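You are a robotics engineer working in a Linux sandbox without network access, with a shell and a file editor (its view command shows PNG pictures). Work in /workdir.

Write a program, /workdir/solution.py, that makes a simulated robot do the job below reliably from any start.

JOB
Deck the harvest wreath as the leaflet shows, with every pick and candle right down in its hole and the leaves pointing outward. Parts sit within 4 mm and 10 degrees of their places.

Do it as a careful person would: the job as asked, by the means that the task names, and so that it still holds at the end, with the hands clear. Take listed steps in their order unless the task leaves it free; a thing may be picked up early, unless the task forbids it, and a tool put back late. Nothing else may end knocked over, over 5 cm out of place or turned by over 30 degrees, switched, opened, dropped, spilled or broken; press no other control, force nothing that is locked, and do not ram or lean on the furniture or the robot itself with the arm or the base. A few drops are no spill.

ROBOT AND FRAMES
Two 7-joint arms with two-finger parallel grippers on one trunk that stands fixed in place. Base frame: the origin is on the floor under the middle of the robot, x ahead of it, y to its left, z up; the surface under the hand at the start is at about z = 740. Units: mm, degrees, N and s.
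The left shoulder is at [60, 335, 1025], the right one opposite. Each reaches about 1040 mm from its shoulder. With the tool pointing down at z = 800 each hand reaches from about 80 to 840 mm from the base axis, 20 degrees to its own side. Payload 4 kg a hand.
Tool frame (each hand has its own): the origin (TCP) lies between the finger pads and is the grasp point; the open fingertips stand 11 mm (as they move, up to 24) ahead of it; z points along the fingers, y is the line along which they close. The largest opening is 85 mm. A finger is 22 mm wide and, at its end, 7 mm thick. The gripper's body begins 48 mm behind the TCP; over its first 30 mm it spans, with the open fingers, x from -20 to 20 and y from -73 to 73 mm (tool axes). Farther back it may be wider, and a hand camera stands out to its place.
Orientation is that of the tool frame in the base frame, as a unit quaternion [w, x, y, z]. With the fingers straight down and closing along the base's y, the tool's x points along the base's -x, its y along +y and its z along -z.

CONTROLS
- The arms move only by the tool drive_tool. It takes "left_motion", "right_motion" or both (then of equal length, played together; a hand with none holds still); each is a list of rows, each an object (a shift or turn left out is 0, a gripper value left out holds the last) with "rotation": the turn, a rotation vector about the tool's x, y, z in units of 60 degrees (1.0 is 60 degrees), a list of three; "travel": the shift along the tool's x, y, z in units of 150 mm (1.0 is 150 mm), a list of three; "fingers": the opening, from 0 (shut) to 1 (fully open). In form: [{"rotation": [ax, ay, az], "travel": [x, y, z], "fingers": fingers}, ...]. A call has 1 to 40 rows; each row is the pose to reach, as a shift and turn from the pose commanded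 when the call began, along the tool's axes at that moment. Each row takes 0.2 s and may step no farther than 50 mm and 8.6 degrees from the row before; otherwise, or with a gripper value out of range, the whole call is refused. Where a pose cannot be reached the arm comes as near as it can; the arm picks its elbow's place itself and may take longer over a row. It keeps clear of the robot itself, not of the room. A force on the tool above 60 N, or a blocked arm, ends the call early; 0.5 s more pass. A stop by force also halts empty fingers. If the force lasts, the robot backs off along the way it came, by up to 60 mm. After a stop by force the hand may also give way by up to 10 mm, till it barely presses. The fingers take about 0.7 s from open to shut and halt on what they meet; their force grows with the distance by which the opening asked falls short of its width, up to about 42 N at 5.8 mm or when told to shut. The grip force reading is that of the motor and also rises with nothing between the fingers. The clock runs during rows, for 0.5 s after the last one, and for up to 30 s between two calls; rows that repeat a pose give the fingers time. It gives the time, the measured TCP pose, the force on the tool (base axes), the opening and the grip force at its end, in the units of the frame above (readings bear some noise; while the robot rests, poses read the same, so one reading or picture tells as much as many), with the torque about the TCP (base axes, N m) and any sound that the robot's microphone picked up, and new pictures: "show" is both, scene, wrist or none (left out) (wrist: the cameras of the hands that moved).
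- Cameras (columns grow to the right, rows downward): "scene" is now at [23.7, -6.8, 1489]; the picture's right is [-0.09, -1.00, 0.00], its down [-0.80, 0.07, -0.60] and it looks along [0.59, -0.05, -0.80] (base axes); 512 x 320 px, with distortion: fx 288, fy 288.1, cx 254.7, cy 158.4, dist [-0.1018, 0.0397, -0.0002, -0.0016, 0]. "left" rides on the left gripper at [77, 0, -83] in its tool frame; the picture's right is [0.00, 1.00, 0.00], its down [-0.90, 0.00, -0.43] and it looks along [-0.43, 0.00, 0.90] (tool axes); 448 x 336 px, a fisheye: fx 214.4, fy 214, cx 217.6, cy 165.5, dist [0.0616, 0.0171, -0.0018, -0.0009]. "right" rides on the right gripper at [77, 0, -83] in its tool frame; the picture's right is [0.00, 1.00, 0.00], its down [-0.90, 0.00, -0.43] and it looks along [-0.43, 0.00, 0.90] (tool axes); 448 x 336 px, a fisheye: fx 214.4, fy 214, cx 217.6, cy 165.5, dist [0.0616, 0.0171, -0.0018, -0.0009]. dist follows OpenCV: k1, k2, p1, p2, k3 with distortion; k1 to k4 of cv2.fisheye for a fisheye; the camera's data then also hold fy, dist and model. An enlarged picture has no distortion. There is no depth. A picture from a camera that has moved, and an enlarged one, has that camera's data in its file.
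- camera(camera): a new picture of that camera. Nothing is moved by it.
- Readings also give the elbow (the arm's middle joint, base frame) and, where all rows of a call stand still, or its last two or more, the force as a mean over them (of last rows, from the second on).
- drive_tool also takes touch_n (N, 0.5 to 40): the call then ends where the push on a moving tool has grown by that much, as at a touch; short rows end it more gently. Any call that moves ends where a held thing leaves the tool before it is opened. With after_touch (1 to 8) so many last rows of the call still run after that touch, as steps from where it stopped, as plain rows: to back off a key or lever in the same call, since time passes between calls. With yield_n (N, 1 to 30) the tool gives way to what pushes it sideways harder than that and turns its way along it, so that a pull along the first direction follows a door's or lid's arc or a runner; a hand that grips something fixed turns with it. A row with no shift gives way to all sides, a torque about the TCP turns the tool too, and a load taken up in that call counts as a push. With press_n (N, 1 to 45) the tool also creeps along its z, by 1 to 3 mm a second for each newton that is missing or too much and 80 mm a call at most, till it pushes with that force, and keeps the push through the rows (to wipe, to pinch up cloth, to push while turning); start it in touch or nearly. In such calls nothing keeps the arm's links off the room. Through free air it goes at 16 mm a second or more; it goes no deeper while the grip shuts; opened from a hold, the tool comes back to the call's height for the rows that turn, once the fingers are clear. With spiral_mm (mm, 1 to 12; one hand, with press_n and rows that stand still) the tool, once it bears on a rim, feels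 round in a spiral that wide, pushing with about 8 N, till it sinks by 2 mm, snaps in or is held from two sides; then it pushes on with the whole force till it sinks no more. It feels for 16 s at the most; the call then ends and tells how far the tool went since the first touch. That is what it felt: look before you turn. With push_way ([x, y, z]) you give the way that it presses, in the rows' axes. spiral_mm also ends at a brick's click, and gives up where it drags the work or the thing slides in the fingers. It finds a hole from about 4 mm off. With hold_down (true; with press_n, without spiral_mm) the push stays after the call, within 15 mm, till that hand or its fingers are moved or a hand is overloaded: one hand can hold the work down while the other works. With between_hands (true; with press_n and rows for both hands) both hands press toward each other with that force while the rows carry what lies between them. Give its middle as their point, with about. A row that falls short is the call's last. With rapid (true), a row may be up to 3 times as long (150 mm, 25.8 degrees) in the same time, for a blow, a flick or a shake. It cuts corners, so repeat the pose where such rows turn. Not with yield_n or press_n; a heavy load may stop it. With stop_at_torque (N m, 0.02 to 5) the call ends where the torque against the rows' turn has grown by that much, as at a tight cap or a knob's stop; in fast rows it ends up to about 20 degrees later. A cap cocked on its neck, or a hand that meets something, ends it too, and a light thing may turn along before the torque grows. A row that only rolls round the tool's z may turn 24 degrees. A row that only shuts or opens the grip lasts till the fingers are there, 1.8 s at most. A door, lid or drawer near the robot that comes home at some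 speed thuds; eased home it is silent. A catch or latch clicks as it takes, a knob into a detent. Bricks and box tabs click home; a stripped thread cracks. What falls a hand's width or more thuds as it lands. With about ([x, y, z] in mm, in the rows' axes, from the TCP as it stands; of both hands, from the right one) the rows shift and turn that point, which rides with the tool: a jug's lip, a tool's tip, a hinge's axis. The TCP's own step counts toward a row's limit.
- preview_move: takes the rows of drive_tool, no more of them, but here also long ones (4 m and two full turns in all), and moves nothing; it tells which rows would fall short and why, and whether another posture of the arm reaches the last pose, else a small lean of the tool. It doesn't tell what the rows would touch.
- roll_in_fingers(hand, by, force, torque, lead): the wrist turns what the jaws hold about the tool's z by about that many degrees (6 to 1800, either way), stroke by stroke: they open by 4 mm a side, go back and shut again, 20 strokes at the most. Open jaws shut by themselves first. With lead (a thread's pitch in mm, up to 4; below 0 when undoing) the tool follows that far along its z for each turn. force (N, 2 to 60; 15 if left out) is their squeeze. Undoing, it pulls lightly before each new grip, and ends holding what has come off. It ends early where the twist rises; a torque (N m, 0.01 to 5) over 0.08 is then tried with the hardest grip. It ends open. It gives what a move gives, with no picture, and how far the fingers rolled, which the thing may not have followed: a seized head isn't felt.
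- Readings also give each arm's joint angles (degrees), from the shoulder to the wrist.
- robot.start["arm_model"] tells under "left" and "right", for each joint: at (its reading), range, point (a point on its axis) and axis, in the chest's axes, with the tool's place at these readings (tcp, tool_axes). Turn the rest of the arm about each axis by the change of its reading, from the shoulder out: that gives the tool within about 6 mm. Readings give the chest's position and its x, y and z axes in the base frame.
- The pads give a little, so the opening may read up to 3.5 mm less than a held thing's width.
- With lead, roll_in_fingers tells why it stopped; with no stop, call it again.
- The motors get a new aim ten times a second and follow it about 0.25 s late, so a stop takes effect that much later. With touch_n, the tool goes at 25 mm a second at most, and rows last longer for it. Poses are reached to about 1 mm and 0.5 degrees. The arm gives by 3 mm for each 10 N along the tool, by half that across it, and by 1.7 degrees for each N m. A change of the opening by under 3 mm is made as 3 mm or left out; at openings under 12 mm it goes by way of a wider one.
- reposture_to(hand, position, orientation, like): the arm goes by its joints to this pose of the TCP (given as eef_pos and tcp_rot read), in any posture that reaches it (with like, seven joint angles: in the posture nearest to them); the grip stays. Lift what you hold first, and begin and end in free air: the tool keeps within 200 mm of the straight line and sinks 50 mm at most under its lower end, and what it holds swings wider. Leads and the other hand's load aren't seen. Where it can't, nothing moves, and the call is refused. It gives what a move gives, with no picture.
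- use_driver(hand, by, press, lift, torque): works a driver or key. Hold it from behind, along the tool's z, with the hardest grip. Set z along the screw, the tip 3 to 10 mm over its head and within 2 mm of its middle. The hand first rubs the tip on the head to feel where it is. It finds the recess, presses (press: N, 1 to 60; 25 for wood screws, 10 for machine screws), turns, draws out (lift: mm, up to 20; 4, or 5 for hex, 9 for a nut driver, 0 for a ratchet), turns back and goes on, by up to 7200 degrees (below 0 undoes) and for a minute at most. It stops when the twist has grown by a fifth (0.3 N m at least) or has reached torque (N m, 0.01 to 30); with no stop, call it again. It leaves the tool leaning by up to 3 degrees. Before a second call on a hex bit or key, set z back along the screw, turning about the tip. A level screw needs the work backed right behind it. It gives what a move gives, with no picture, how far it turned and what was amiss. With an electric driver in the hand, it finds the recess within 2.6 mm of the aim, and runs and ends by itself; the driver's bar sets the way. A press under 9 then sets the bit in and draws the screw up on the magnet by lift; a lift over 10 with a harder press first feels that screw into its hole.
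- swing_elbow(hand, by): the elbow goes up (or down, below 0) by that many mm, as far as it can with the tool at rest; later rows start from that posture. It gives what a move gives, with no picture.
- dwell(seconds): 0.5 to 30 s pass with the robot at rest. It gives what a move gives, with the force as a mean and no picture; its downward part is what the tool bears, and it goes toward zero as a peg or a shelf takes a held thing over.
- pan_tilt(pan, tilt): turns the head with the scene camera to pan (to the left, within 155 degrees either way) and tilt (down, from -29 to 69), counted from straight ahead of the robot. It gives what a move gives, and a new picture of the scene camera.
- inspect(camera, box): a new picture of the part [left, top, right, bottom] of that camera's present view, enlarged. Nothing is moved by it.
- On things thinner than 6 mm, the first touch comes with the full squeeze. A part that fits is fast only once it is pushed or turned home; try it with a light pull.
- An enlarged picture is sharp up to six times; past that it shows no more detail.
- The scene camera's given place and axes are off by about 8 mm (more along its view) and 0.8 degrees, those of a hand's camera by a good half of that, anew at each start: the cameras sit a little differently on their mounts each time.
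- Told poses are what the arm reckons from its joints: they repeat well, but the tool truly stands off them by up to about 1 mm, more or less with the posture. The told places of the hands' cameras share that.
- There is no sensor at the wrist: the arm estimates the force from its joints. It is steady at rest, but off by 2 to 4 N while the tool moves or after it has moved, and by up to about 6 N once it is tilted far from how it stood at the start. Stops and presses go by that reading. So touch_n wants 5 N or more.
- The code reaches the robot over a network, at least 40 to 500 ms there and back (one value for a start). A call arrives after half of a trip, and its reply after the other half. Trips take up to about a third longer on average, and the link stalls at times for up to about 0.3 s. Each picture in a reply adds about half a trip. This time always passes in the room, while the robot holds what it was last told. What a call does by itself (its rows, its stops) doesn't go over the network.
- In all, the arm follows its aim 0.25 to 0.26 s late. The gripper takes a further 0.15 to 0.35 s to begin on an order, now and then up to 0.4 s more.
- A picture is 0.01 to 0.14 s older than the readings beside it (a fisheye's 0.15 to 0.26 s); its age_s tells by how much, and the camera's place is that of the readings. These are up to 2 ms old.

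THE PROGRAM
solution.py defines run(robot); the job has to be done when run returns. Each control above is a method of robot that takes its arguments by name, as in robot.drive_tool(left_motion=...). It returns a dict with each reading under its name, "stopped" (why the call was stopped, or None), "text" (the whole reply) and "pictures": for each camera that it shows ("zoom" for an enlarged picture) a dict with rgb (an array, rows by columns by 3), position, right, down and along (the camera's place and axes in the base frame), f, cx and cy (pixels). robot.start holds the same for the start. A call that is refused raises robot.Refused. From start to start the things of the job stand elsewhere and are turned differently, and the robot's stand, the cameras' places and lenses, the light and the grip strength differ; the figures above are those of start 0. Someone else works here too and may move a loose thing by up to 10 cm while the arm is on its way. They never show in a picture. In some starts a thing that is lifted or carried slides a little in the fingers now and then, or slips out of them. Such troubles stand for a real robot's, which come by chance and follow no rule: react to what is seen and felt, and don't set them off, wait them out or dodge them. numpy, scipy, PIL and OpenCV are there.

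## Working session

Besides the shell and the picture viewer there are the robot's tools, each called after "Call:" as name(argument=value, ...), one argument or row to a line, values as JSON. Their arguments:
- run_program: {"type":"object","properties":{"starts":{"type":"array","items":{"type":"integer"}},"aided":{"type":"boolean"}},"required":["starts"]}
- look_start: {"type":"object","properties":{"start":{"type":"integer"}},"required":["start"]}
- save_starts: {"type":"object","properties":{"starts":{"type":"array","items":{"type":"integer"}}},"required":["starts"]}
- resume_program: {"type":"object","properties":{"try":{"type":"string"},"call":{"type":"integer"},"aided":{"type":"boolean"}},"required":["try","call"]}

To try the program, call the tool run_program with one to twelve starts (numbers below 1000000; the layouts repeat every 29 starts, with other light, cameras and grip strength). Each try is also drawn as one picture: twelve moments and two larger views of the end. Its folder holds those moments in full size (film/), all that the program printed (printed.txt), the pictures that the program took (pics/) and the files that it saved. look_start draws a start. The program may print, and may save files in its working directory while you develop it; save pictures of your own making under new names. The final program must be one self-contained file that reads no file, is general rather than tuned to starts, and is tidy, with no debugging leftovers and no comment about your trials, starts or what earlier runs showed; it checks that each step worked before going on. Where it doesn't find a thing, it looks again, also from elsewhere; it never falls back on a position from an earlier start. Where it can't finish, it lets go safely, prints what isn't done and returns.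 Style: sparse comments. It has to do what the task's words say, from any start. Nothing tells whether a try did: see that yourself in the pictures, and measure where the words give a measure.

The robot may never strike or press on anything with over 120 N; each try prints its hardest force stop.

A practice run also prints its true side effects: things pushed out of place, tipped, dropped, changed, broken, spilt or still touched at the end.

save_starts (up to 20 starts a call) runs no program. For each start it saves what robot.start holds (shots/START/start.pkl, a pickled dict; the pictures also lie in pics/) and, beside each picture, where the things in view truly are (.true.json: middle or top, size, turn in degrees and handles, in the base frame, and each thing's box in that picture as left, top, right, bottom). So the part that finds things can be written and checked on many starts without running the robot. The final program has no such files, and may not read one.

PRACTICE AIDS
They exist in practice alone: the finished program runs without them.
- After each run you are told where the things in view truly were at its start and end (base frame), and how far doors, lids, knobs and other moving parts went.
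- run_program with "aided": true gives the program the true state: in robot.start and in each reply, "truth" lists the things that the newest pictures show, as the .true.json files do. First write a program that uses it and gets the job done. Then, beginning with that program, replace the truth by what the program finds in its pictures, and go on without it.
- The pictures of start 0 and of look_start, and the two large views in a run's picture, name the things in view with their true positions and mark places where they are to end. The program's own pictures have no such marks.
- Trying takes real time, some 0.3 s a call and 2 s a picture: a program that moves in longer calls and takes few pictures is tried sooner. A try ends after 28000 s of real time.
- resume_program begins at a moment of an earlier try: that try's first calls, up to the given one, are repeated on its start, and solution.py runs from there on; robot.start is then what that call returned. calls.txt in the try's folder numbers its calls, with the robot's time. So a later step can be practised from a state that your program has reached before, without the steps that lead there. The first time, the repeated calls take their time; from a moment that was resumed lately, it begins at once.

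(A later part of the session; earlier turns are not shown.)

```bash
cd /workdir; cat src/s4_arm.py src/s5_plan.py
```

```text
# ---------------------------------------------------------------- arms

class Trouble(Exception):
    """A step did not work out; the caller looks again and goes on."""


class Refusal(Trouble):
    """The robot did not take a call."""


class Slip(Trouble):
    """A part has left its place between the fingers."""


class Chain:
    """An arm's kinematics."""
    REST = np.array([-10.0, 25, -45, 85, 15, 80, 0])

    def __init__(self, start, side):
        model = start['arm_model'][side]
        chest = from_axes(start['chest axes'], start['chest position'])
        self.zero, self.limits = np.array(model['at']), np.array(model['range'])
        self.points = carry(chest, np.array(model['point']))
        self.axes = unit(model['axis']) @ chest[:3, :3].T
        self.tool = chest @ from_axes(model['tool_axes'], model['tcp'])
        self.cross = np.array([np.cross(np.eye(3), axis) for axis in self.axes])

    def forward(self, Q):
        R, t = np.eye(3), np.zeros((len(Q), 3))
        joints, axes = np.empty((2, len(Q), 7, 3))
        for i, a in enumerate(np.radians(Q - self.zero).T[..., None, None]):
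            joints[:, i], axes[:, i] = R @ self.points[i] + t, R @ self.axes[i]
            R = R @ (np.eye(3) + np.sin(a) * self.cross[i] + (1 - np.cos(a)) * self.cross[i] @ self.cross[i])
            t = joints[:, i] - R @ self.points[i]
        return frame(R, t) @ self.tool, joints, axes

    def solve(self, tools):
        """Elbow-up joint angles for tool poses, and how many degrees they keep from limits and singularities."""
        Q = np.tile(self.REST, (len(tools), 1))
        lo, hi = self.limits.T
        for i in range(45):
            T, joints, axes = self.forward(Q)
            lean = unit(np.cross(T[:, :3, 2], tools[:, :3, 2])) * np.radians(angle(T[:, :3, 2], tools[:, :3, 2]))[:, None]
            error = np.c_[(tools[:, :3, 3] - T[:, :3, 3]) / 300, lean]
            J = np.concatenate([np.cross(axes, T[:, None, :3, 3] - joints) / 300, axes], 2).swapaxes(1, 2)
            pushed = np.maximum(Q - hi + 25, 0) + np.minimum(Q - lo - 25, 0)
            ease = np.radians(((self.REST - Q) * (0.2, 0.2, 0.2, 0, 0.06, 0, 0) - pushed * (0.4, 0.4, 0.4, 0, 0.4, 0.6, 0)) * (i < 37))
            wanted = error - (J @ ease[..., None])[..., 0]
            step = ease + (J.swapaxes(1, 2) @ np.linalg.solve(J @ J.swapaxes(1, 2) + 2e-3 * np.eye(6), wanted[..., None]))[..., 0]
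            step *= np.minimum(1, 0.3 / np.maximum(np.abs(step).max(1, keepdims=True), 1e-9))
            Q[:, :6] = np.clip(Q + np.degrees(step), lo, hi)[:, :6]
        T, _, axes = self.forward(Q)
        roll = np.arctan2((np.cross(T[:, :3, 0], tools[:, :3, 0]) * axes[:, 6]).sum(1), (T[:, :3, 0] * tools[:, :3, 0]).sum(1))
        Q[:, 6] = wrap(Q[:, 6] + np.degrees(roll))
        room = np.minimum(Q - lo, hi - Q) - (0, 0, 0, 3, 0, 0, 8)
        room = np.minimum(room.min(1), Q[:, 5] - 8)
        return Q, np.where(norm(error, axis=1) < 0.005, room, -99)

    def stretch(self, position, direction):
        """The wrist's distance from the shoulder for such tool poses, as a share of the arm's length."""
        shoulder, elbow, wrist = self.points[[1, 3, 5]]
        back = norm(self.tool[:3, 3] - wrist)
        return norm(position - back * direction - shoulder, axis=-1) / (norm(elbow - shoulder) + norm(wrist - elbow))

    def balls(self, Q):
        """Points along the upper arm and forearm, whose radius is about 55 mm."""
        joints = self.forward(Q)[1]
        s = np.linspace(0, 1, 7)[:, None]
        return np.concatenate([joints[:, a, None] * (1 - s) + joints[:, b, None] * s for a, b in ((2, 3), (3, 5))], 1)


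class Arm:
    def __init__(self, robot, readings, side):
        self.robot, self.readings, self.side = robot, readings, side
        self.sign = 1 if side == 'left' else -1
        self.chain = Chain(robot.start, side)
        self.lens = robot.start['pictures'][side]
        self.offset, self.error, self.bias = np.eye(4), np.eye(4), np.eye(4)
        self.told_mount = inv(self.tool) @ camera_pose(self.lens)
        self.told_pairs, self.dead_ends = [], []
        self.home = frame(turn((0, 180, 0)), (330, self.sign * 480, 1080)) @ spin(2, 90.0)
        self.world = self.other = None
        self.held, self.held_at = None, 0.0
        self.settled = True

    @property
    def told(self):
        w, x, y, z = self.readings[self.side + '_tcp_rot']
        return frame(Rotation.from_quat((x, y, z, w)).as_matrix(), self.readings[self.side + '_eef_pos'])

    @property
    def tool(self):
        return self.offset @ self.bias @ self.told

    @property
    def mount(self):
        return self.told_mount @ self.error

    @property
    def joints(self):
        return np.array(self.readings[self.side + '_joint angles'])

    @property
    def opening(self):
        return float(np.clip(self.readings[self.side + '_opening'], 0, 85))

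    def find_bias(self):
        """Splits the told gap from tool to camera into the mount and a constant shift of the tool's reading."""
        A = np.concatenate([np.c_[tool[:3, :3], np.eye(3)] for tool, _ in self.told_pairs] + [0.2 * np.eye(6)[3:]])
        b = np.concatenate([eye - tool[:3, 3] for tool, eye in self.told_pairs] + [np.zeros(3)])
        x = np.linalg.lstsq(A, b, rcond=None)[0]
        self.told_mount[:3, 3], self.bias = x[:3], shift(x[3:])

    def call(self, control, **arguments):
        try:
            reply = control(**arguments)
        except self.robot.Refused as refusal:
            raise Refusal(f'the {self.side} arm refused a move ({refusal})')
        self.readings.update(reply)
        self.settled = False
        if self.held and abs(self.opening - self.held_at) > 5:
            self.held_at = self.opening
            raise Slip(f'the {self.held.shape.name} slipped')
        return reply

    def drive(self, tools, opening=None, **options):
        """Drives through these poses, a row each. True if it ran to its end."""
        moves = inv(self.tool) @ tools
        turns = Rotation.from_matrix(moves[:, :3, :3]).as_rotvec(degrees=True)
        rows = [{'travel': (p / 150).tolist(), 'rotation': (r / 60).tolist()} for p, r in zip(moves[:, :3, 3], turns)]
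        if opening is not None:
            rows[0]['fingers'] = float(np.clip(opening / 85, 0, 1))
        return not self.call(self.robot.drive_tool, **{self.side + '_motion': rows}, **options)['stopped']

    def slide(self, goal, step=15.0, hold=1, **options):
        move = inv(self.tool) @ goal
        rotation = Rotation.from_matrix(move[:3, :3]).as_rotvec(degrees=True)
        n = int(np.clip(np.ceil(max(norm(move[:3, 3]) / step, norm(rotation) / 6)), 1, 40 - hold))
        s = np.minimum(np.arange(1, n + hold + 1) / n, 1)[:, None]
        return self.drive(self.tool @ frame(turn(rotation * s), move[:3, 3] * s), **options)

    def sweep(self, goal, ends):
        """Drives the tool along the way that it takes in a straight joint move between two postures, easing in and out."""
        misses = np.array([self.tool, goal])[:, :3, 3] - self.chain.forward(ends)[0][:, :3, 3]

        def along(s):
            shares = np.c_[1 - s, s]
            return shift(shares @ misses) @ self.chain.forward(shares @ ends)[0]

        s = np.linspace(0, 1, 101)
        tools = along(s)
        steps = np.maximum(norm(np.diff(tools[:, :3, 3], axis=0), axis=1) / 36, rotation_between(tools[1:], tools[:-1]) / 6.5)
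        rows = np.r_[0, np.cumsum(np.maximum(steps, np.ptp(ends, axis=0).max() / 800))]
        cuts = np.linspace(0, rows[-1], int(rows[-1] / 19) + 2)
        for a, b in zip(cuts, cuts[1:]):
            n = int(b - a) + 3
            speeds = np.minimum(np.minimum(np.arange(1, n + 1), np.arange(n, 0, -1)), 3)
            tools = along(np.interp(a + (b - a) * np.cumsum(speeds) / speeds.sum(), rows, s))
            if not self.drive(tools):
                raise Trouble(f'the {self.side} arm was stopped on its way')
            if not self.stands_at(tools[-1]):
                return

    def stands_at(self, pose):
        return norm(self.tool[:3, 3] - pose[:3, 3]) < 8 and rotation_between(self.tool, pose) < 4

    def take_posture(self, pose, posture):
        """Goes by the joints where the drive fell short or has left the elbow far from its place."""
        arrived, path = self.stands_at(pose), np.linspace(self.joints, posture, 24)
        elbows = self.chain.forward(path)[1][:, 3]
        if arrived and norm(elbows[0] - elbows[-1]) < 130:
            return
        if min(self.clearance(path).min(), self.gap_to_other(path).min()) < (20 if arrived else 5):
            if arrived:
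                return
            raise Trouble(f'the {self.side} arm fell short')
        dbg('  reposture', self.side, arrived, self.joints.round(), posture.round(), quiet=arrived)
        told = inv(self.offset @ self.bias) @ pose
        x, y, z, w = Rotation.from_matrix(told[:3, :3]).as_quat().tolist()
        try:
            stopped = self.call(self.robot.reposture_to, hand=self.side, position=told[:3, 3].tolist(),
                                orientation=[w, x, y, z], like=posture.tolist())['stopped']
        except Refusal:
            stopped = not arrived
        if stopped:
            raise Trouble(f'the {self.side} arm did not get to its place')

    def fingers(self, opening):
        self.drive(np.array([self.tool] * 5), opening)

    def withdraw(self, distance):
        return self.slide(self.tool @ shift(-distance * UP), step=10.0)

    def spheres(self, Q):
        """The whole arm as coarse spheres: centres for each posture, and radii."""
        hand = np.array([(0, 28, 0, 36), (0, -28, 0, 36), (0, 42, -55, 44), (0, -42, -55, 44), (0, 0, -110, 58), (72, 0, -95, 34),
                         (45, 0, -160, 58), (0, 0, -210, 55), (0, 0, -260, 55)], float)
        balls = self.chain.balls(Q)
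        return np.concatenate([carry(self.chain.forward(Q)[0], hand[:, :3]), balls], 1), np.r_[hand[:, 3], [58] * balls.shape[1]]

    def gap_to_other(self, Q, other_Q=None):
        mine, r = self.spheres(Q)
        theirs, s = self.other.spheres(self.other.joints[None] if other_Q is None else other_Q)
        return (norm(mine[:, :, None] - theirs[:, None], axis=-1) - r[:, None] - s).min((1, 2))

    def clearance(self, Q, tools=None, opening=None):
        """How far the arm and what it holds keep from the things on the table, for each posture."""
        tools = self.chain.forward(Q)[0] if tools is None else tools
        opening = self.opening if opening is None else opening
        room = np.minimum(self.world.hand_clearance(tools, opening, opening), self.world.distance(self.chain.balls(Q)).min(1) - 58)
        if self.held:
            room = np.minimum(room, self.world.distance(carry(tools @ self.held.pose, self.held.shape.surface)).min(1))
        return room

    def raised(self, tool, height):
        """The pose lifted, and drawn toward the shoulder as far as the arm's length asks for."""
        inward = unit((self.chain.points[1] - tool[:3, 3]) * (1, 1, 0))
        poses = shift(height * UP + np.outer(np.arange(0, 150, 5), inward)) @ tool
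        return poses[np.argmax(self.chain.stretch(poses[:, :3, 3], poses[:, :3, 2]) < 0.975)]

    def route(self, goal, gap):
        """Straight joint moves that lead to the goal, each as its last pose and its two postures, or None."""
        lifts = (0, 45, 100, 180)
        poses = np.array([self.raised(T, h) if h else T for T in (self.tool, goal) for h in lifts] + [self.home])
        Q, room = self.chain.solve(poses)
        Q[0], room[0] = self.joints, 1
        if room[4] < 0:
            return None
        ends = self.clearance(Q[[0, 4]])
        gap = min(gap, self.gap_to_other(Q[:1])[0] - 3)

        @lru_cache(maxsize=None)
        def free(a, b):
            path = np.linspace(Q[a], Q[b], int(np.abs((Q[b] - Q[a]) * (1, 1, 1, 1, 0.5, 0.5, 0.2)).max() / 1.5) + 3)
            needed = np.minimum(12, np.minimum(ends[0] if a == 0 else 99, ends[1] if b == 4 else 99) - 2.5)
            X = self.chain.forward(path)[0][:, :3, 3]
            stray = norm(X[:, None] - np.linspace(X[0], X[-1], 20), axis=-1).min(1).max()
            return (stray < 260 and X[:, 2].min() > min(X[0, 2], X[-1, 2]) - 40 and self.gap_to_other(path).min() > gap
                    and self.clearance(path).min() > needed)

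        options = sorted(itertools.product(range(4), range(4, 8)), key=lambda o: lifts[o[0]] + lifts[o[1] - 4])
        for middle in ((), (8,)):
            for a, b in options:
                stops = list(dict.fromkeys((0, a, *middle, b, 4)))
                legs = list(zip(stops, stops[1:]))
                if (room[stops] >= 0).all() and all(free(*leg) for leg in legs):
                    return [(poses[j], Q[[i, j]]) for i, j in legs]
        return None

    def travel(self, goal, gap=40.0):
        """A move through free air; the other arm makes way where it has to."""
        if norm(goal[:3, 3] - self.tool[:3, 3]) < 2 and rotation_between(goal, self.tool) < 1:
            return
        legs = self.route(goal, gap)
        if legs is None and gap > 10 and not self.other.held:
            self.other.travel(self.other.home, gap=10)
            legs = self.route(goal, gap)
        self.dead_ends.append((goal, 120))
        if legs is None:
            raise Trouble(f'the {self.side} arm has no clear way')
        try:
            for pose, postures in legs:
                self.sweep(pose, postures)
                self.take_posture(pose, postures[1])
        except Slip:
            self.dead_ends.pop()
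            raise
        self.dead_ends.pop()

    def shoot(self, target, radius):
        """An enlarged picture of a ball around the target, once both arms are at rest."""
        if not (self.settled and self.other.settled):
            self.call(self.robot.dwell, seconds=0.5)
            self.settled = self.other.settled = True
        lens = self.lens
        x = carry(inv(self.tool @ self.mount), target)
        off = np.radians(angle(x, UP))
        middle = unit(x[:2]) * lens['f'] * off * (1 + lens['dist'][0] * off ** 2) + (lens['cx'], lens['cy'])
        half = max(lens['f'] * np.arctan(radius / norm(x)), 37)
        size = np.array(lens['rgb'].shape[1::-1])
        middle = np.clip(middle, 20, size - 20)
        box = np.r_[np.maximum(middle - half, 0), np.minimum(middle + half, size)]
        picture = self.robot.inspect(camera=self.side, box=np.round(box).astype(int).tolist())['pictures']['zoom']
        self.told_pairs.append((self.told, np.array(picture['position'])))
        view = View.of(picture, self.offset @ camera_pose(picture) @ self.error)
        for arm in (self, self.other):
            view.hide_hand(arm.tool, arm.opening)
        return view

    def looks(self, target, radius, distance, count, twist=0.0):
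        """Pictures of the target from well separated directions; twist also varies the camera's roll."""
        sights = np.concatenate([[-UP]] + [circle(n) * np.sin(a) - UP * np.cos(a) for n, a in ((8, 0.3), (12, 0.56))])
        cameras = (frame(p=target - sights * distance) @ pointing(sights))[:, None] @ spin(2, np.arange(0, 360, 30.0))
        tools = cameras.reshape(-1, 4, 4) @ spin(0, -13.0) @ inv(self.mount)
        sights = np.repeat(sights, 12, 0)
        Q, room = self.chain.solve(tools)
        usable, taken = room > 4, []
        while len(taken) < count and usable.any():
            cost = (np.abs(Q - self.joints) * (1, 1, 1, 1, 1, 1, 0.6)).max(1) / 12 + np.maximum(15 - room, 0) / 4
            if taken:
                cost -= np.min([np.minimum(angle(sights, sights[i]), 45) + twist * np.minimum(np.abs(Q[:, 6] - Q[i, 6]), 90)
                                for i in taken], 0)
            else:
                cost -= angle(sights, -UP) / 4
            i = np.argmin(np.where(usable, cost, np.inf))
            usable[i] = False
            if self.clearance(Q[i:i + 1])[0] < 20:
                continue
            try:
                self.travel(tools[i])
            except Slip:
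                raise
            except Trouble:
                usable &= rotation_between(tools, tools[i]) > 35
                continue
            taken.append(i)
            yield self.shoot(target, radius)


# ---------------------------------------------------------------- planning

TIGHTEST, APPROACH = -3.5, 70.0


@lru_cache(maxsize=None)
def grasps(kind):
    """Tool poses in the part's frame, and what each costs for a poor hold."""
    shape = SHAPES[kind]
    (lo, hi), reach = shape.span, tip_reach(shape.width)
    heights = np.linspace(lo, hi, 7)[1::2] if hi - lo > 20 else [(lo + hi) / 2]
    if shape.round:
        twists, asides, depths, flips = [0], (-4, 0, 4), (6, 10, 14), [0]
    else:
        twists = (-90, -70, -52, -38, -24, -12, 0, 12, 24, 38, 52, 70)
        asides, depths, flips = (-8, -7, -5.5, -3, 0, 3, 5.5, 7, 8), (1, 3, 5, 7), (0, 180)
    twist, height, lean, aside, depth, flip = lattice(twists, heights, range(0, 360, 10), asides, depths, flips).reshape(-1, 6).T
    G = spin(2, twist) @ shift(np.outer(height, UP)) @ spin(1, lean) @ shift(np.c_[aside, 0 * aside, depth - reach]) @ spin(2, flip)
    x, _, z = np.moveaxis(carry(inv(G), np.outer(np.arange(lo, hi + 1), UP)), -1, 0)
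    within = np.minimum(11 - np.abs(x), np.minimum(reach - z, z - reach + 30))
    hold = np.minimum(np.clip(within / 10, 0, 1).sum(1) / min(hi - lo + 1, 20), 1)
    G, twist, hold = (column[hold > 0.12] for column in (G, twist, hold))
    axis = np.outer(np.linspace(0, shape.surface[:, 2].max(), 12), UP)
    room = hand_distance(carry(inv(G), axis), shape.width, shape.width).min(1) - shape.width / 2 + 3
    if not shape.round:
        room = np.minimum(room, hand_distance(carry(inv(G), shape.pieces[0].surface), shape.width, shape.width + 14).min(1))
    cost = 3 * np.log(hold.max() / hold) + np.maximum(1.5 - room, 0) ** 2 + (twist / 50) ** 2
    return G[room > -0.5], cost[room > -0.5]


def spins(shape, step=15.0):
    return spin(2, np.arange(0, 360, step) if shape.round else [0.0])


def room_at(world, tools, part, play):
    """The hand's room around this part. Fixed things may come nearer than other parts, but must not be touched."""
    points, radii = hand_points(round(part.shape.width), round(part.shape.width + 2 * play))
    X = carry(tools.astype(np.float32), points)
    fixed, loose = ((d.reshape(X.shape[:-1]) - radii).min(-1)
                    for d in (world.fixed_distance(X.reshape(-1, 3)), world.parts_distance(X.reshape(-1, 3), part)))
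    return np.minimum(2 * fixed - 1.5, loose + 1)


def clearance_at(world, tools, part):
    """The room with open fingers at these poses, and with shut ones on the way up from there."""
    room = room_at(world, tools, part, 2)
    for height in (9, 20):
        free = room > TIGHTEST
        if free.any():
            room[free] = np.minimum(room[free], room_at(world, shift(height * UP) @ tools[free], part, 0))
    return room


def opening_at(world, tool, part):
    """The opening that leaves the most room on both faces of the fingers."""
    plays = np.array([7, 5.5, 4, 3, 2])
    rooms = np.array([room_at(world, tool, part, play) for play in plays])
    return part.shape.width + 2 * plays[np.argmax(np.minimum(plays, rooms) + 0.05 * plays)]


class Options:
    """The cost of each grasp at each pose of the part, worked out only as far as needed."""

    def __init__(self, arm, part, grasps, poses, cost=0.0):
        self.arm, self.part, self.grasps, self.poses = arm, part, grasps, poses
        direction, position = np.moveaxis(poses[:, :3] @ grasps[:, None, :, 2:], -1, 0)
        tilt, stretch = angle(direction, -UP), arm.chain.stretch(position, direction)
        cost = cost + (tilt / 32) ** 2 + (np.maximum(stretch - 0.93, 0) / 0.04) ** 2 + np.maximum(-arm.sign * position[..., 1], 0) / 150
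        self.cost = np.where((tilt < 72) & (stretch < 0.99), cost, np.inf)
        rows, columns = np.nonzero(np.isfinite(self.cost))
        corners = carry((poses[columns] @ grasps[rows]).astype(np.float32), hand_corners(part.shape.width))
        blocked = arm.world.fixed_distance(corners.reshape(-1, 3)).reshape(corners.shape[:2]).min(1, initial=0) < -1
        self.cost[rows[blocked], columns[blocked]] = np.inf
        self.known = np.isinf(self.cost)

    @property
    def sure(self):
        return np.where(self.known, self.cost, np.inf)

    def work_out(self, rows, count=4):
        pending = np.where(self.cost[rows] < self.sure[rows].min(1, keepdims=True), self.cost[rows], np.inf)
        columns = np.argsort(pending, 1)[:, :count]
        wanted = np.isfinite(np.take_along_axis(pending, columns, 1))
        rows, columns = np.broadcast_to(rows[:, None], columns.shape)[wanted], columns[wanted]
        if not len(rows):
            return
        tools, world, chain = self.poses[columns] @ self.grasps[rows], self.arm.world, self.arm.chain
        Q, slack = chain.solve(np.r_[tools, tools @ shift(-APPROACH * UP), shift(40 * UP) @ tools])
        slack = slack.reshape(3, -1).min(0)
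        room = np.where(slack > 2, world.distance(chain.balls(Q[:len(tools)])).min(1) - 68, -9)
        if (room > 0).any():
            room[room > 0] = np.minimum(room[room > 0], clearance_at(world, tools[room > 0], self.part))
        extra = (np.maximum(6 - room, 0) / 2.6) ** 2 + 2 * np.maximum(-room, 0) + (np.maximum(15 - slack, 0) / 8) ** 2
        extra += 0.3 * (Q[:len(tools), 6] / 120) ** 2
        for pose, reach in self.arm.dead_ends:
            extra += 6 * ((norm(tools[:, :3, 3] - pose[:3, 3], axis=1) < reach) & (rotation_between(tools, pose) < 30))
        self.cost[rows, columns] += np.where(room > TIGHTEST, extra, np.inf)
        self.known[rows, columns] = True


def cheapest(base, tables, limit):
    """The grasp that is cheapest over all tables together: its cost, itself and the part's pose in each table."""
    for i in range(70):
        bound = base + sum(table.cost.min(1) for table in tables)
        sure = base + sum(table.sure.min(1) for table in tables)
        if bound.min() >= min(sure.min() - 0.12 * i, limit):
            break
        rows = np.argsort(bound)[:10 + i // 2]
        for table in tables:
            table.work_out(rows[bound[rows] < limit])
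    best = sure.argmin()
    return sure[best], tables[0].grasps[best], [table.poses[table.sure[best].argmin()] for table in tables]


def seats(world, part):
    """The poses at which the part may end in the ring."""
    loose = [other for other in world.loose() if other is not part]
    poses = [world.seat(hole) for hole in world.empty_holes([part.kind])]
    poses = [shift(UP) @ pose @ spins(part.shape) for pose in poses
             if all(other.shape.distance(carry(inv(other.pose) @ pose, part.shape.surface)).min() > -2 for other in loose)]
    return np.concatenate(poses + [np.zeros((0, 4, 4))]), 0.0


def free_spot(world, part):
    """A place on the table, in front of the board, that is clear of other things."""
    spots = carry(world.board, lattice([-BOARD_SIZE[0] - 75], np.arange(-180, 181, 30), [-BOARD_THICK]).reshape(-1, 3))
    free = np.minimum(world.parts_distance(spots + 15 * UP, part), world.fixed_distance(spots + 45 * UP) * 2)
    return spots[np.argmax(np.minimum(free, 85) - 0.03 * np.abs(spots[:, 1] - world.ring[1, 3]))]


def rests(world, part):
    """Poses at which the part may be laid down so that it is easy to take again, and their costs."""
    shape, spot = part.shape, free_spot(world, part)
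    yaw, tilt = lattice(range(0, 360, 30), shape.rests).reshape(-1, 2).T
    poses = spin(2, yaw) @ spin(1, tilt) @ shift(-np.mean(shape.span) * UP)
    poses = shift(spot + np.outer(1.5 - carry(poses, shape.surface)[..., 2].min(1), UP)) @ poses
    turns = spins(shape, 30.0)
    return (poses[:, None] @ turns).reshape(-1, 4, 4), np.repeat((tilt - shape.rests[0]) / 20, len(turns))


def plan_pick(arms, part, targets, limit):
    """The arm and the grasp that take the part so that it can reach one of the targets, if any are given; or None."""
    G, base = grasps(part.kind)
    best = None
    if targets and not len(targets[0]):
        return None
    for arm in sorted(arms, key=lambda arm: -arm.sign * part.middle[1]):
        poses = part.pose @ spins(part.shape)
        usable = np.isfinite(Options(arm, part, G, poses).cost).any(1)
        if usable.any():
            tables = [Options(arm, part, G[usable], *stage) for stage in ((poses,), targets) if stage]
            cost, grasp, (pose, *_) = cheapest(base[usable], tables, limit)
            if cost < limit:
                best, limit = (arm, inv(part.pose) @ pose @ grasp), cost - 1.5
    return best


def plan_place(arm, targets, limit):
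    """The best of the targets for what the arm holds, or None."""
    if not len(targets[0]):
        return None
    cost, _, (pose,) = cheapest(np.zeros(1), [Options(arm, arm.held, inv(arm.held.pose)[None], *targets)], limit)
    return pose if cost < limit else None
```

```bash
cd /workdir; cat src/s6_setup.py
```

```text
# ---------------------------------------------------------------- finding things

class Bench:
    """Finds the ring, the board and the parts, and keeps the world up to date."""

    def __init__(self, robot):
        self.robot = robot
        readings = dict(robot.start)
        self.arms = left, right = [Arm(robot, readings, side) for side in ('left', 'right')]
        left.other, right.other = right, left
        self.head = robot.start['pictures']['scene']
        self.use(World(level(620, 0, RING_TOP, 0)))

    def use(self, world):
        self.world = world
        for arm in self.arms:
            arm.world = world

    def nearest_arm(self, point):
        return self.arms[int(point[1] < 0)]

    def missing(self, kinds=SHAPES):
        known = [part.kind for part in self.world.parts]
        return [kind for kind in kinds if known.count(kind) < PATTERN.count(kind)]

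    def overview(self, target, radius):
        """An enlarged picture from the head."""
        head = self.head
        x = carry(inv(camera_pose(head)), target)
        size = np.array(head['rgb'].shape[1::-1])
        middle = np.clip(x[:2] / x[2] * head['f'] + (head['cx'], head['cy']), 30, size - 30)
        half = head['f'] * radius / x[2] * np.array([1, 0.625])
        box = np.r_[np.maximum(middle - half, 0), np.minimum(middle + half, size)]
        picture = self.robot.inspect(camera='scene', box=np.round(box).astype(int).tolist())['pictures']['zoom']
        return View.of(picture, camera_pose(picture))

    def first_look(self):
        ahead = self.world.ring[:3, 3]
        for pan in (None, 0, 25, -25):
            if pan is not None:
                for arm in self.arms:
                    arm.travel(arm.home)
                self.head = self.robot.pan_tilt(pan=pan, tilt=50)['pictures']['scene']
            middle = spot_ring(self.overview(ahead, 600), ahead, 350)
            if middle is not None:
                return self.use(World(shift(middle)))
        raise Trouble('the ring was not found')

    def calibrate(self, arm):
        arm.offset = arm.error = np.eye(4)
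        sightings = []
        for view in arm.looks(self.world.ring[:3, 3], 145, 300, 9, twist=0.3):
            holes, centres = find_ring(view, self.world.ring, range(16), 110)
            if len(holes) < 11:
                continue
            self.world.ring = adjust_ring(self.world.ring, holes, centres)
            sightings.append((view, holes, view.project(centres)))
            if len(sightings) >= 4:
                ring, error, miss = calibrate(sightings[-4:], self.world.ring)
                if miss < 3:
                    arm.error = error
                    arm.find_bias()
                    return ring
        return None

    def set_up(self):
        for arm in self.arms:
            arm.fingers(85)
        for _ in range(3):
            self.first_look()
            left, right = rings = [self.calibrate(arm) for arm in self.arms]
            if left is not None and right is not None and norm(left[:3, 3] - right[:3, 3]) < 6:
                break
        else:
            raise Trouble("the ring's holes were not found")
        self.use(World(level(*np.mean(rings, 0)[:3, 3], heading(left) + wrap(heading(right) - heading(left), 90) / 2)))
        for arm, ring in zip(self.arms, rings):
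            arm.offset = shift(self.world.ring[:3, 3] - ring[:3, 3])
        self.survey()

    def survey(self):
        world, views = self.world, []
        for distance in (310, 400):
            for arm in self.arms[::-1]:
                for x, y, radius in ((-125, 255, 150), (75, 225, 125)):
                    views += arm.looks(carry(world.board, (x, y * arm.sign, 10)), radius * distance / 310, distance, 3)
            board = find_board(views, world.board)
            if board is not None:
                break
        else:
            raise Trouble('the board was not found')
        world.board, world.leaflet = board, board @ inv(world.board) @ world.leaflet
        leaflet = find_leaflet(views, world.leaflet)
        if leaflet is not None:
            world.leaflet, world.leaflet_width = leaflet, LEAFLET_SIZE[0] + 5
        self.take_in(views, self.missing())
        self.search(SHAPES, carry(world.board, (-BOARD_SIZE[0] - 60, 0, 0)))

    def add(self, part):
        """Takes a part into the world if the pictures leave no doubt and its place is not another's."""
        if part is None or part.quality < 0.55 or part.evidence < 600:
            return False
        if any(norm(other.middle - part.middle) < 14 for other in self.world.parts):
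            return False
        upright = swung(part.pose, part.middle, UP)
        stands_free = self.world.fixed_distance(carry(upright, part.shape.pieces[0].surface)).min() > 2.5
        if part.shape.round and part.tilt < 11 and (stands_free or self.world.sunk(upright)):
            part.pose = upright
        self.world.parts.append(part)
        self.world.note_seats()
        return True

    def take_in(self, views, kinds):
        doubtful = []
        for kind, spots in spot_parts(views, kinds, self.world) if kinds else ():
            for spot in spots[:12]:
                if self.missing([kind]) and self.world.parts_distance(spot[None])[0] > 3:
                    part = fit_part(views, kind, spot, self.world)
                    if part and not self.add(part) and part.quality > 0.3 and part.evidence > 300:
                        doubtful.append(part)
        for part in sorted(doubtful, key=lambda part: -part.evidence)[:4]:
            if self.missing([part.kind]) and self.world.parts_distance(part.middle[None])[0] > 3:
                self.add(self.examine(part))

    def examine(self, part):
        """The part as it shows in new close views of its place, or None."""
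        views = list(self.nearest_arm(part.middle).looks(part.middle, part.shape.radius + 45, 220, 3))
        return fit_part(views, part.kind, part.middle, self.world, [part.pose])

    def search(self, kinds, around):
        """Looks over the table, nearest places first, till no part of these kinds is missing."""
        around = np.r_[around[:2], self.world.table + 20]
        tiles = carry(self.world.board, lattice((-320, -120, 80), np.arange(-440, 441, 220), [10]).reshape(-1, 3))
        for middle in [around, *tiles[np.argsort(norm(tiles - around, axis=1))]]:
            if self.missing(kinds):
                self.take_in(list(self.nearest_arm(middle).looks(middle, 160, 320, 3)), self.missing(kinds))

    def review(self, part):
        """Finds the part anew, at its place or elsewhere; near the ring, the ring's place is checked first."""
        world, arm = self.world, self.nearest_arm(part.middle)
        if len(world.empty_holes()) > 1 and norm(part.middle - world.ring[:3, 3]) < 165:
            if not any(self.follow_ring(view) for view in arm.looks(world.ring[:3, 3], 165, 310, 2)):
                self.find_ring_again(arm)
        found = self.examine(part)
        world.parts.remove(part)
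        if not self.add(found):
            self.search([part.kind], part.middle)

    def in_plain_sight(self, view, points):
        rays = np.linspace(points + 2 * UP, view.eye, 60).reshape(-1, 3)
        held = [arm.held.shape.distance(carry(inv(arm.tool @ arm.held.pose), rays)).min() for arm in self.arms if arm.held]
        return view.shows(points).all() and min(held + [self.world.parts_distance(rays).min()]) > 0

    def follow_ring(self, view):
        """Corrects the ring's pose by the empty holes in the view. False if they are not where they were."""
        world = self.world
        shown = [hole for hole in world.empty_holes() if self.in_plain_sight(view, world.mouths()[hole] + RIMS[hole] * circle(8))]
        holes, centres = find_rims(view, world.ring, world.empty_holes(), 5)
        if len(holes) < max(len(shown) / 2, 1):
            dbg('  rims', shown, holes)
            return False
        dbg('  rims', shown, holes, norm(adjust_ring(world.ring, holes, centres)[:3, 3] - world.ring[:3, 3]), quiet=norm(adjust_ring(world.ring, holes, centres)[:3, 3] - world.ring[:3, 3]) < 1.5)
        world.move_ring(adjust_ring(world.ring, holes, centres))
        return True

    def find_ring_again(self, arm):
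        world = self.world
        dbg('ring lost')
        for view in arm.looks(world.ring[:3, 3], 230, 340, 4):
            holes, centres = find_ring(view, world.ring, world.empty_holes(), 130)
            if len(holes) >= max(len(world.empty_holes()) / 2, 1):
                middle = spot_ring(view, world.ring[:3, 3], 130)
                dbg('ring at', middle, holes)
                world.move_ring(adjust_ring(shift(middle - world.ring[:3, 3]) @ world.ring, holes, centres))
                return
        raise Trouble('the ring was not found again')
```

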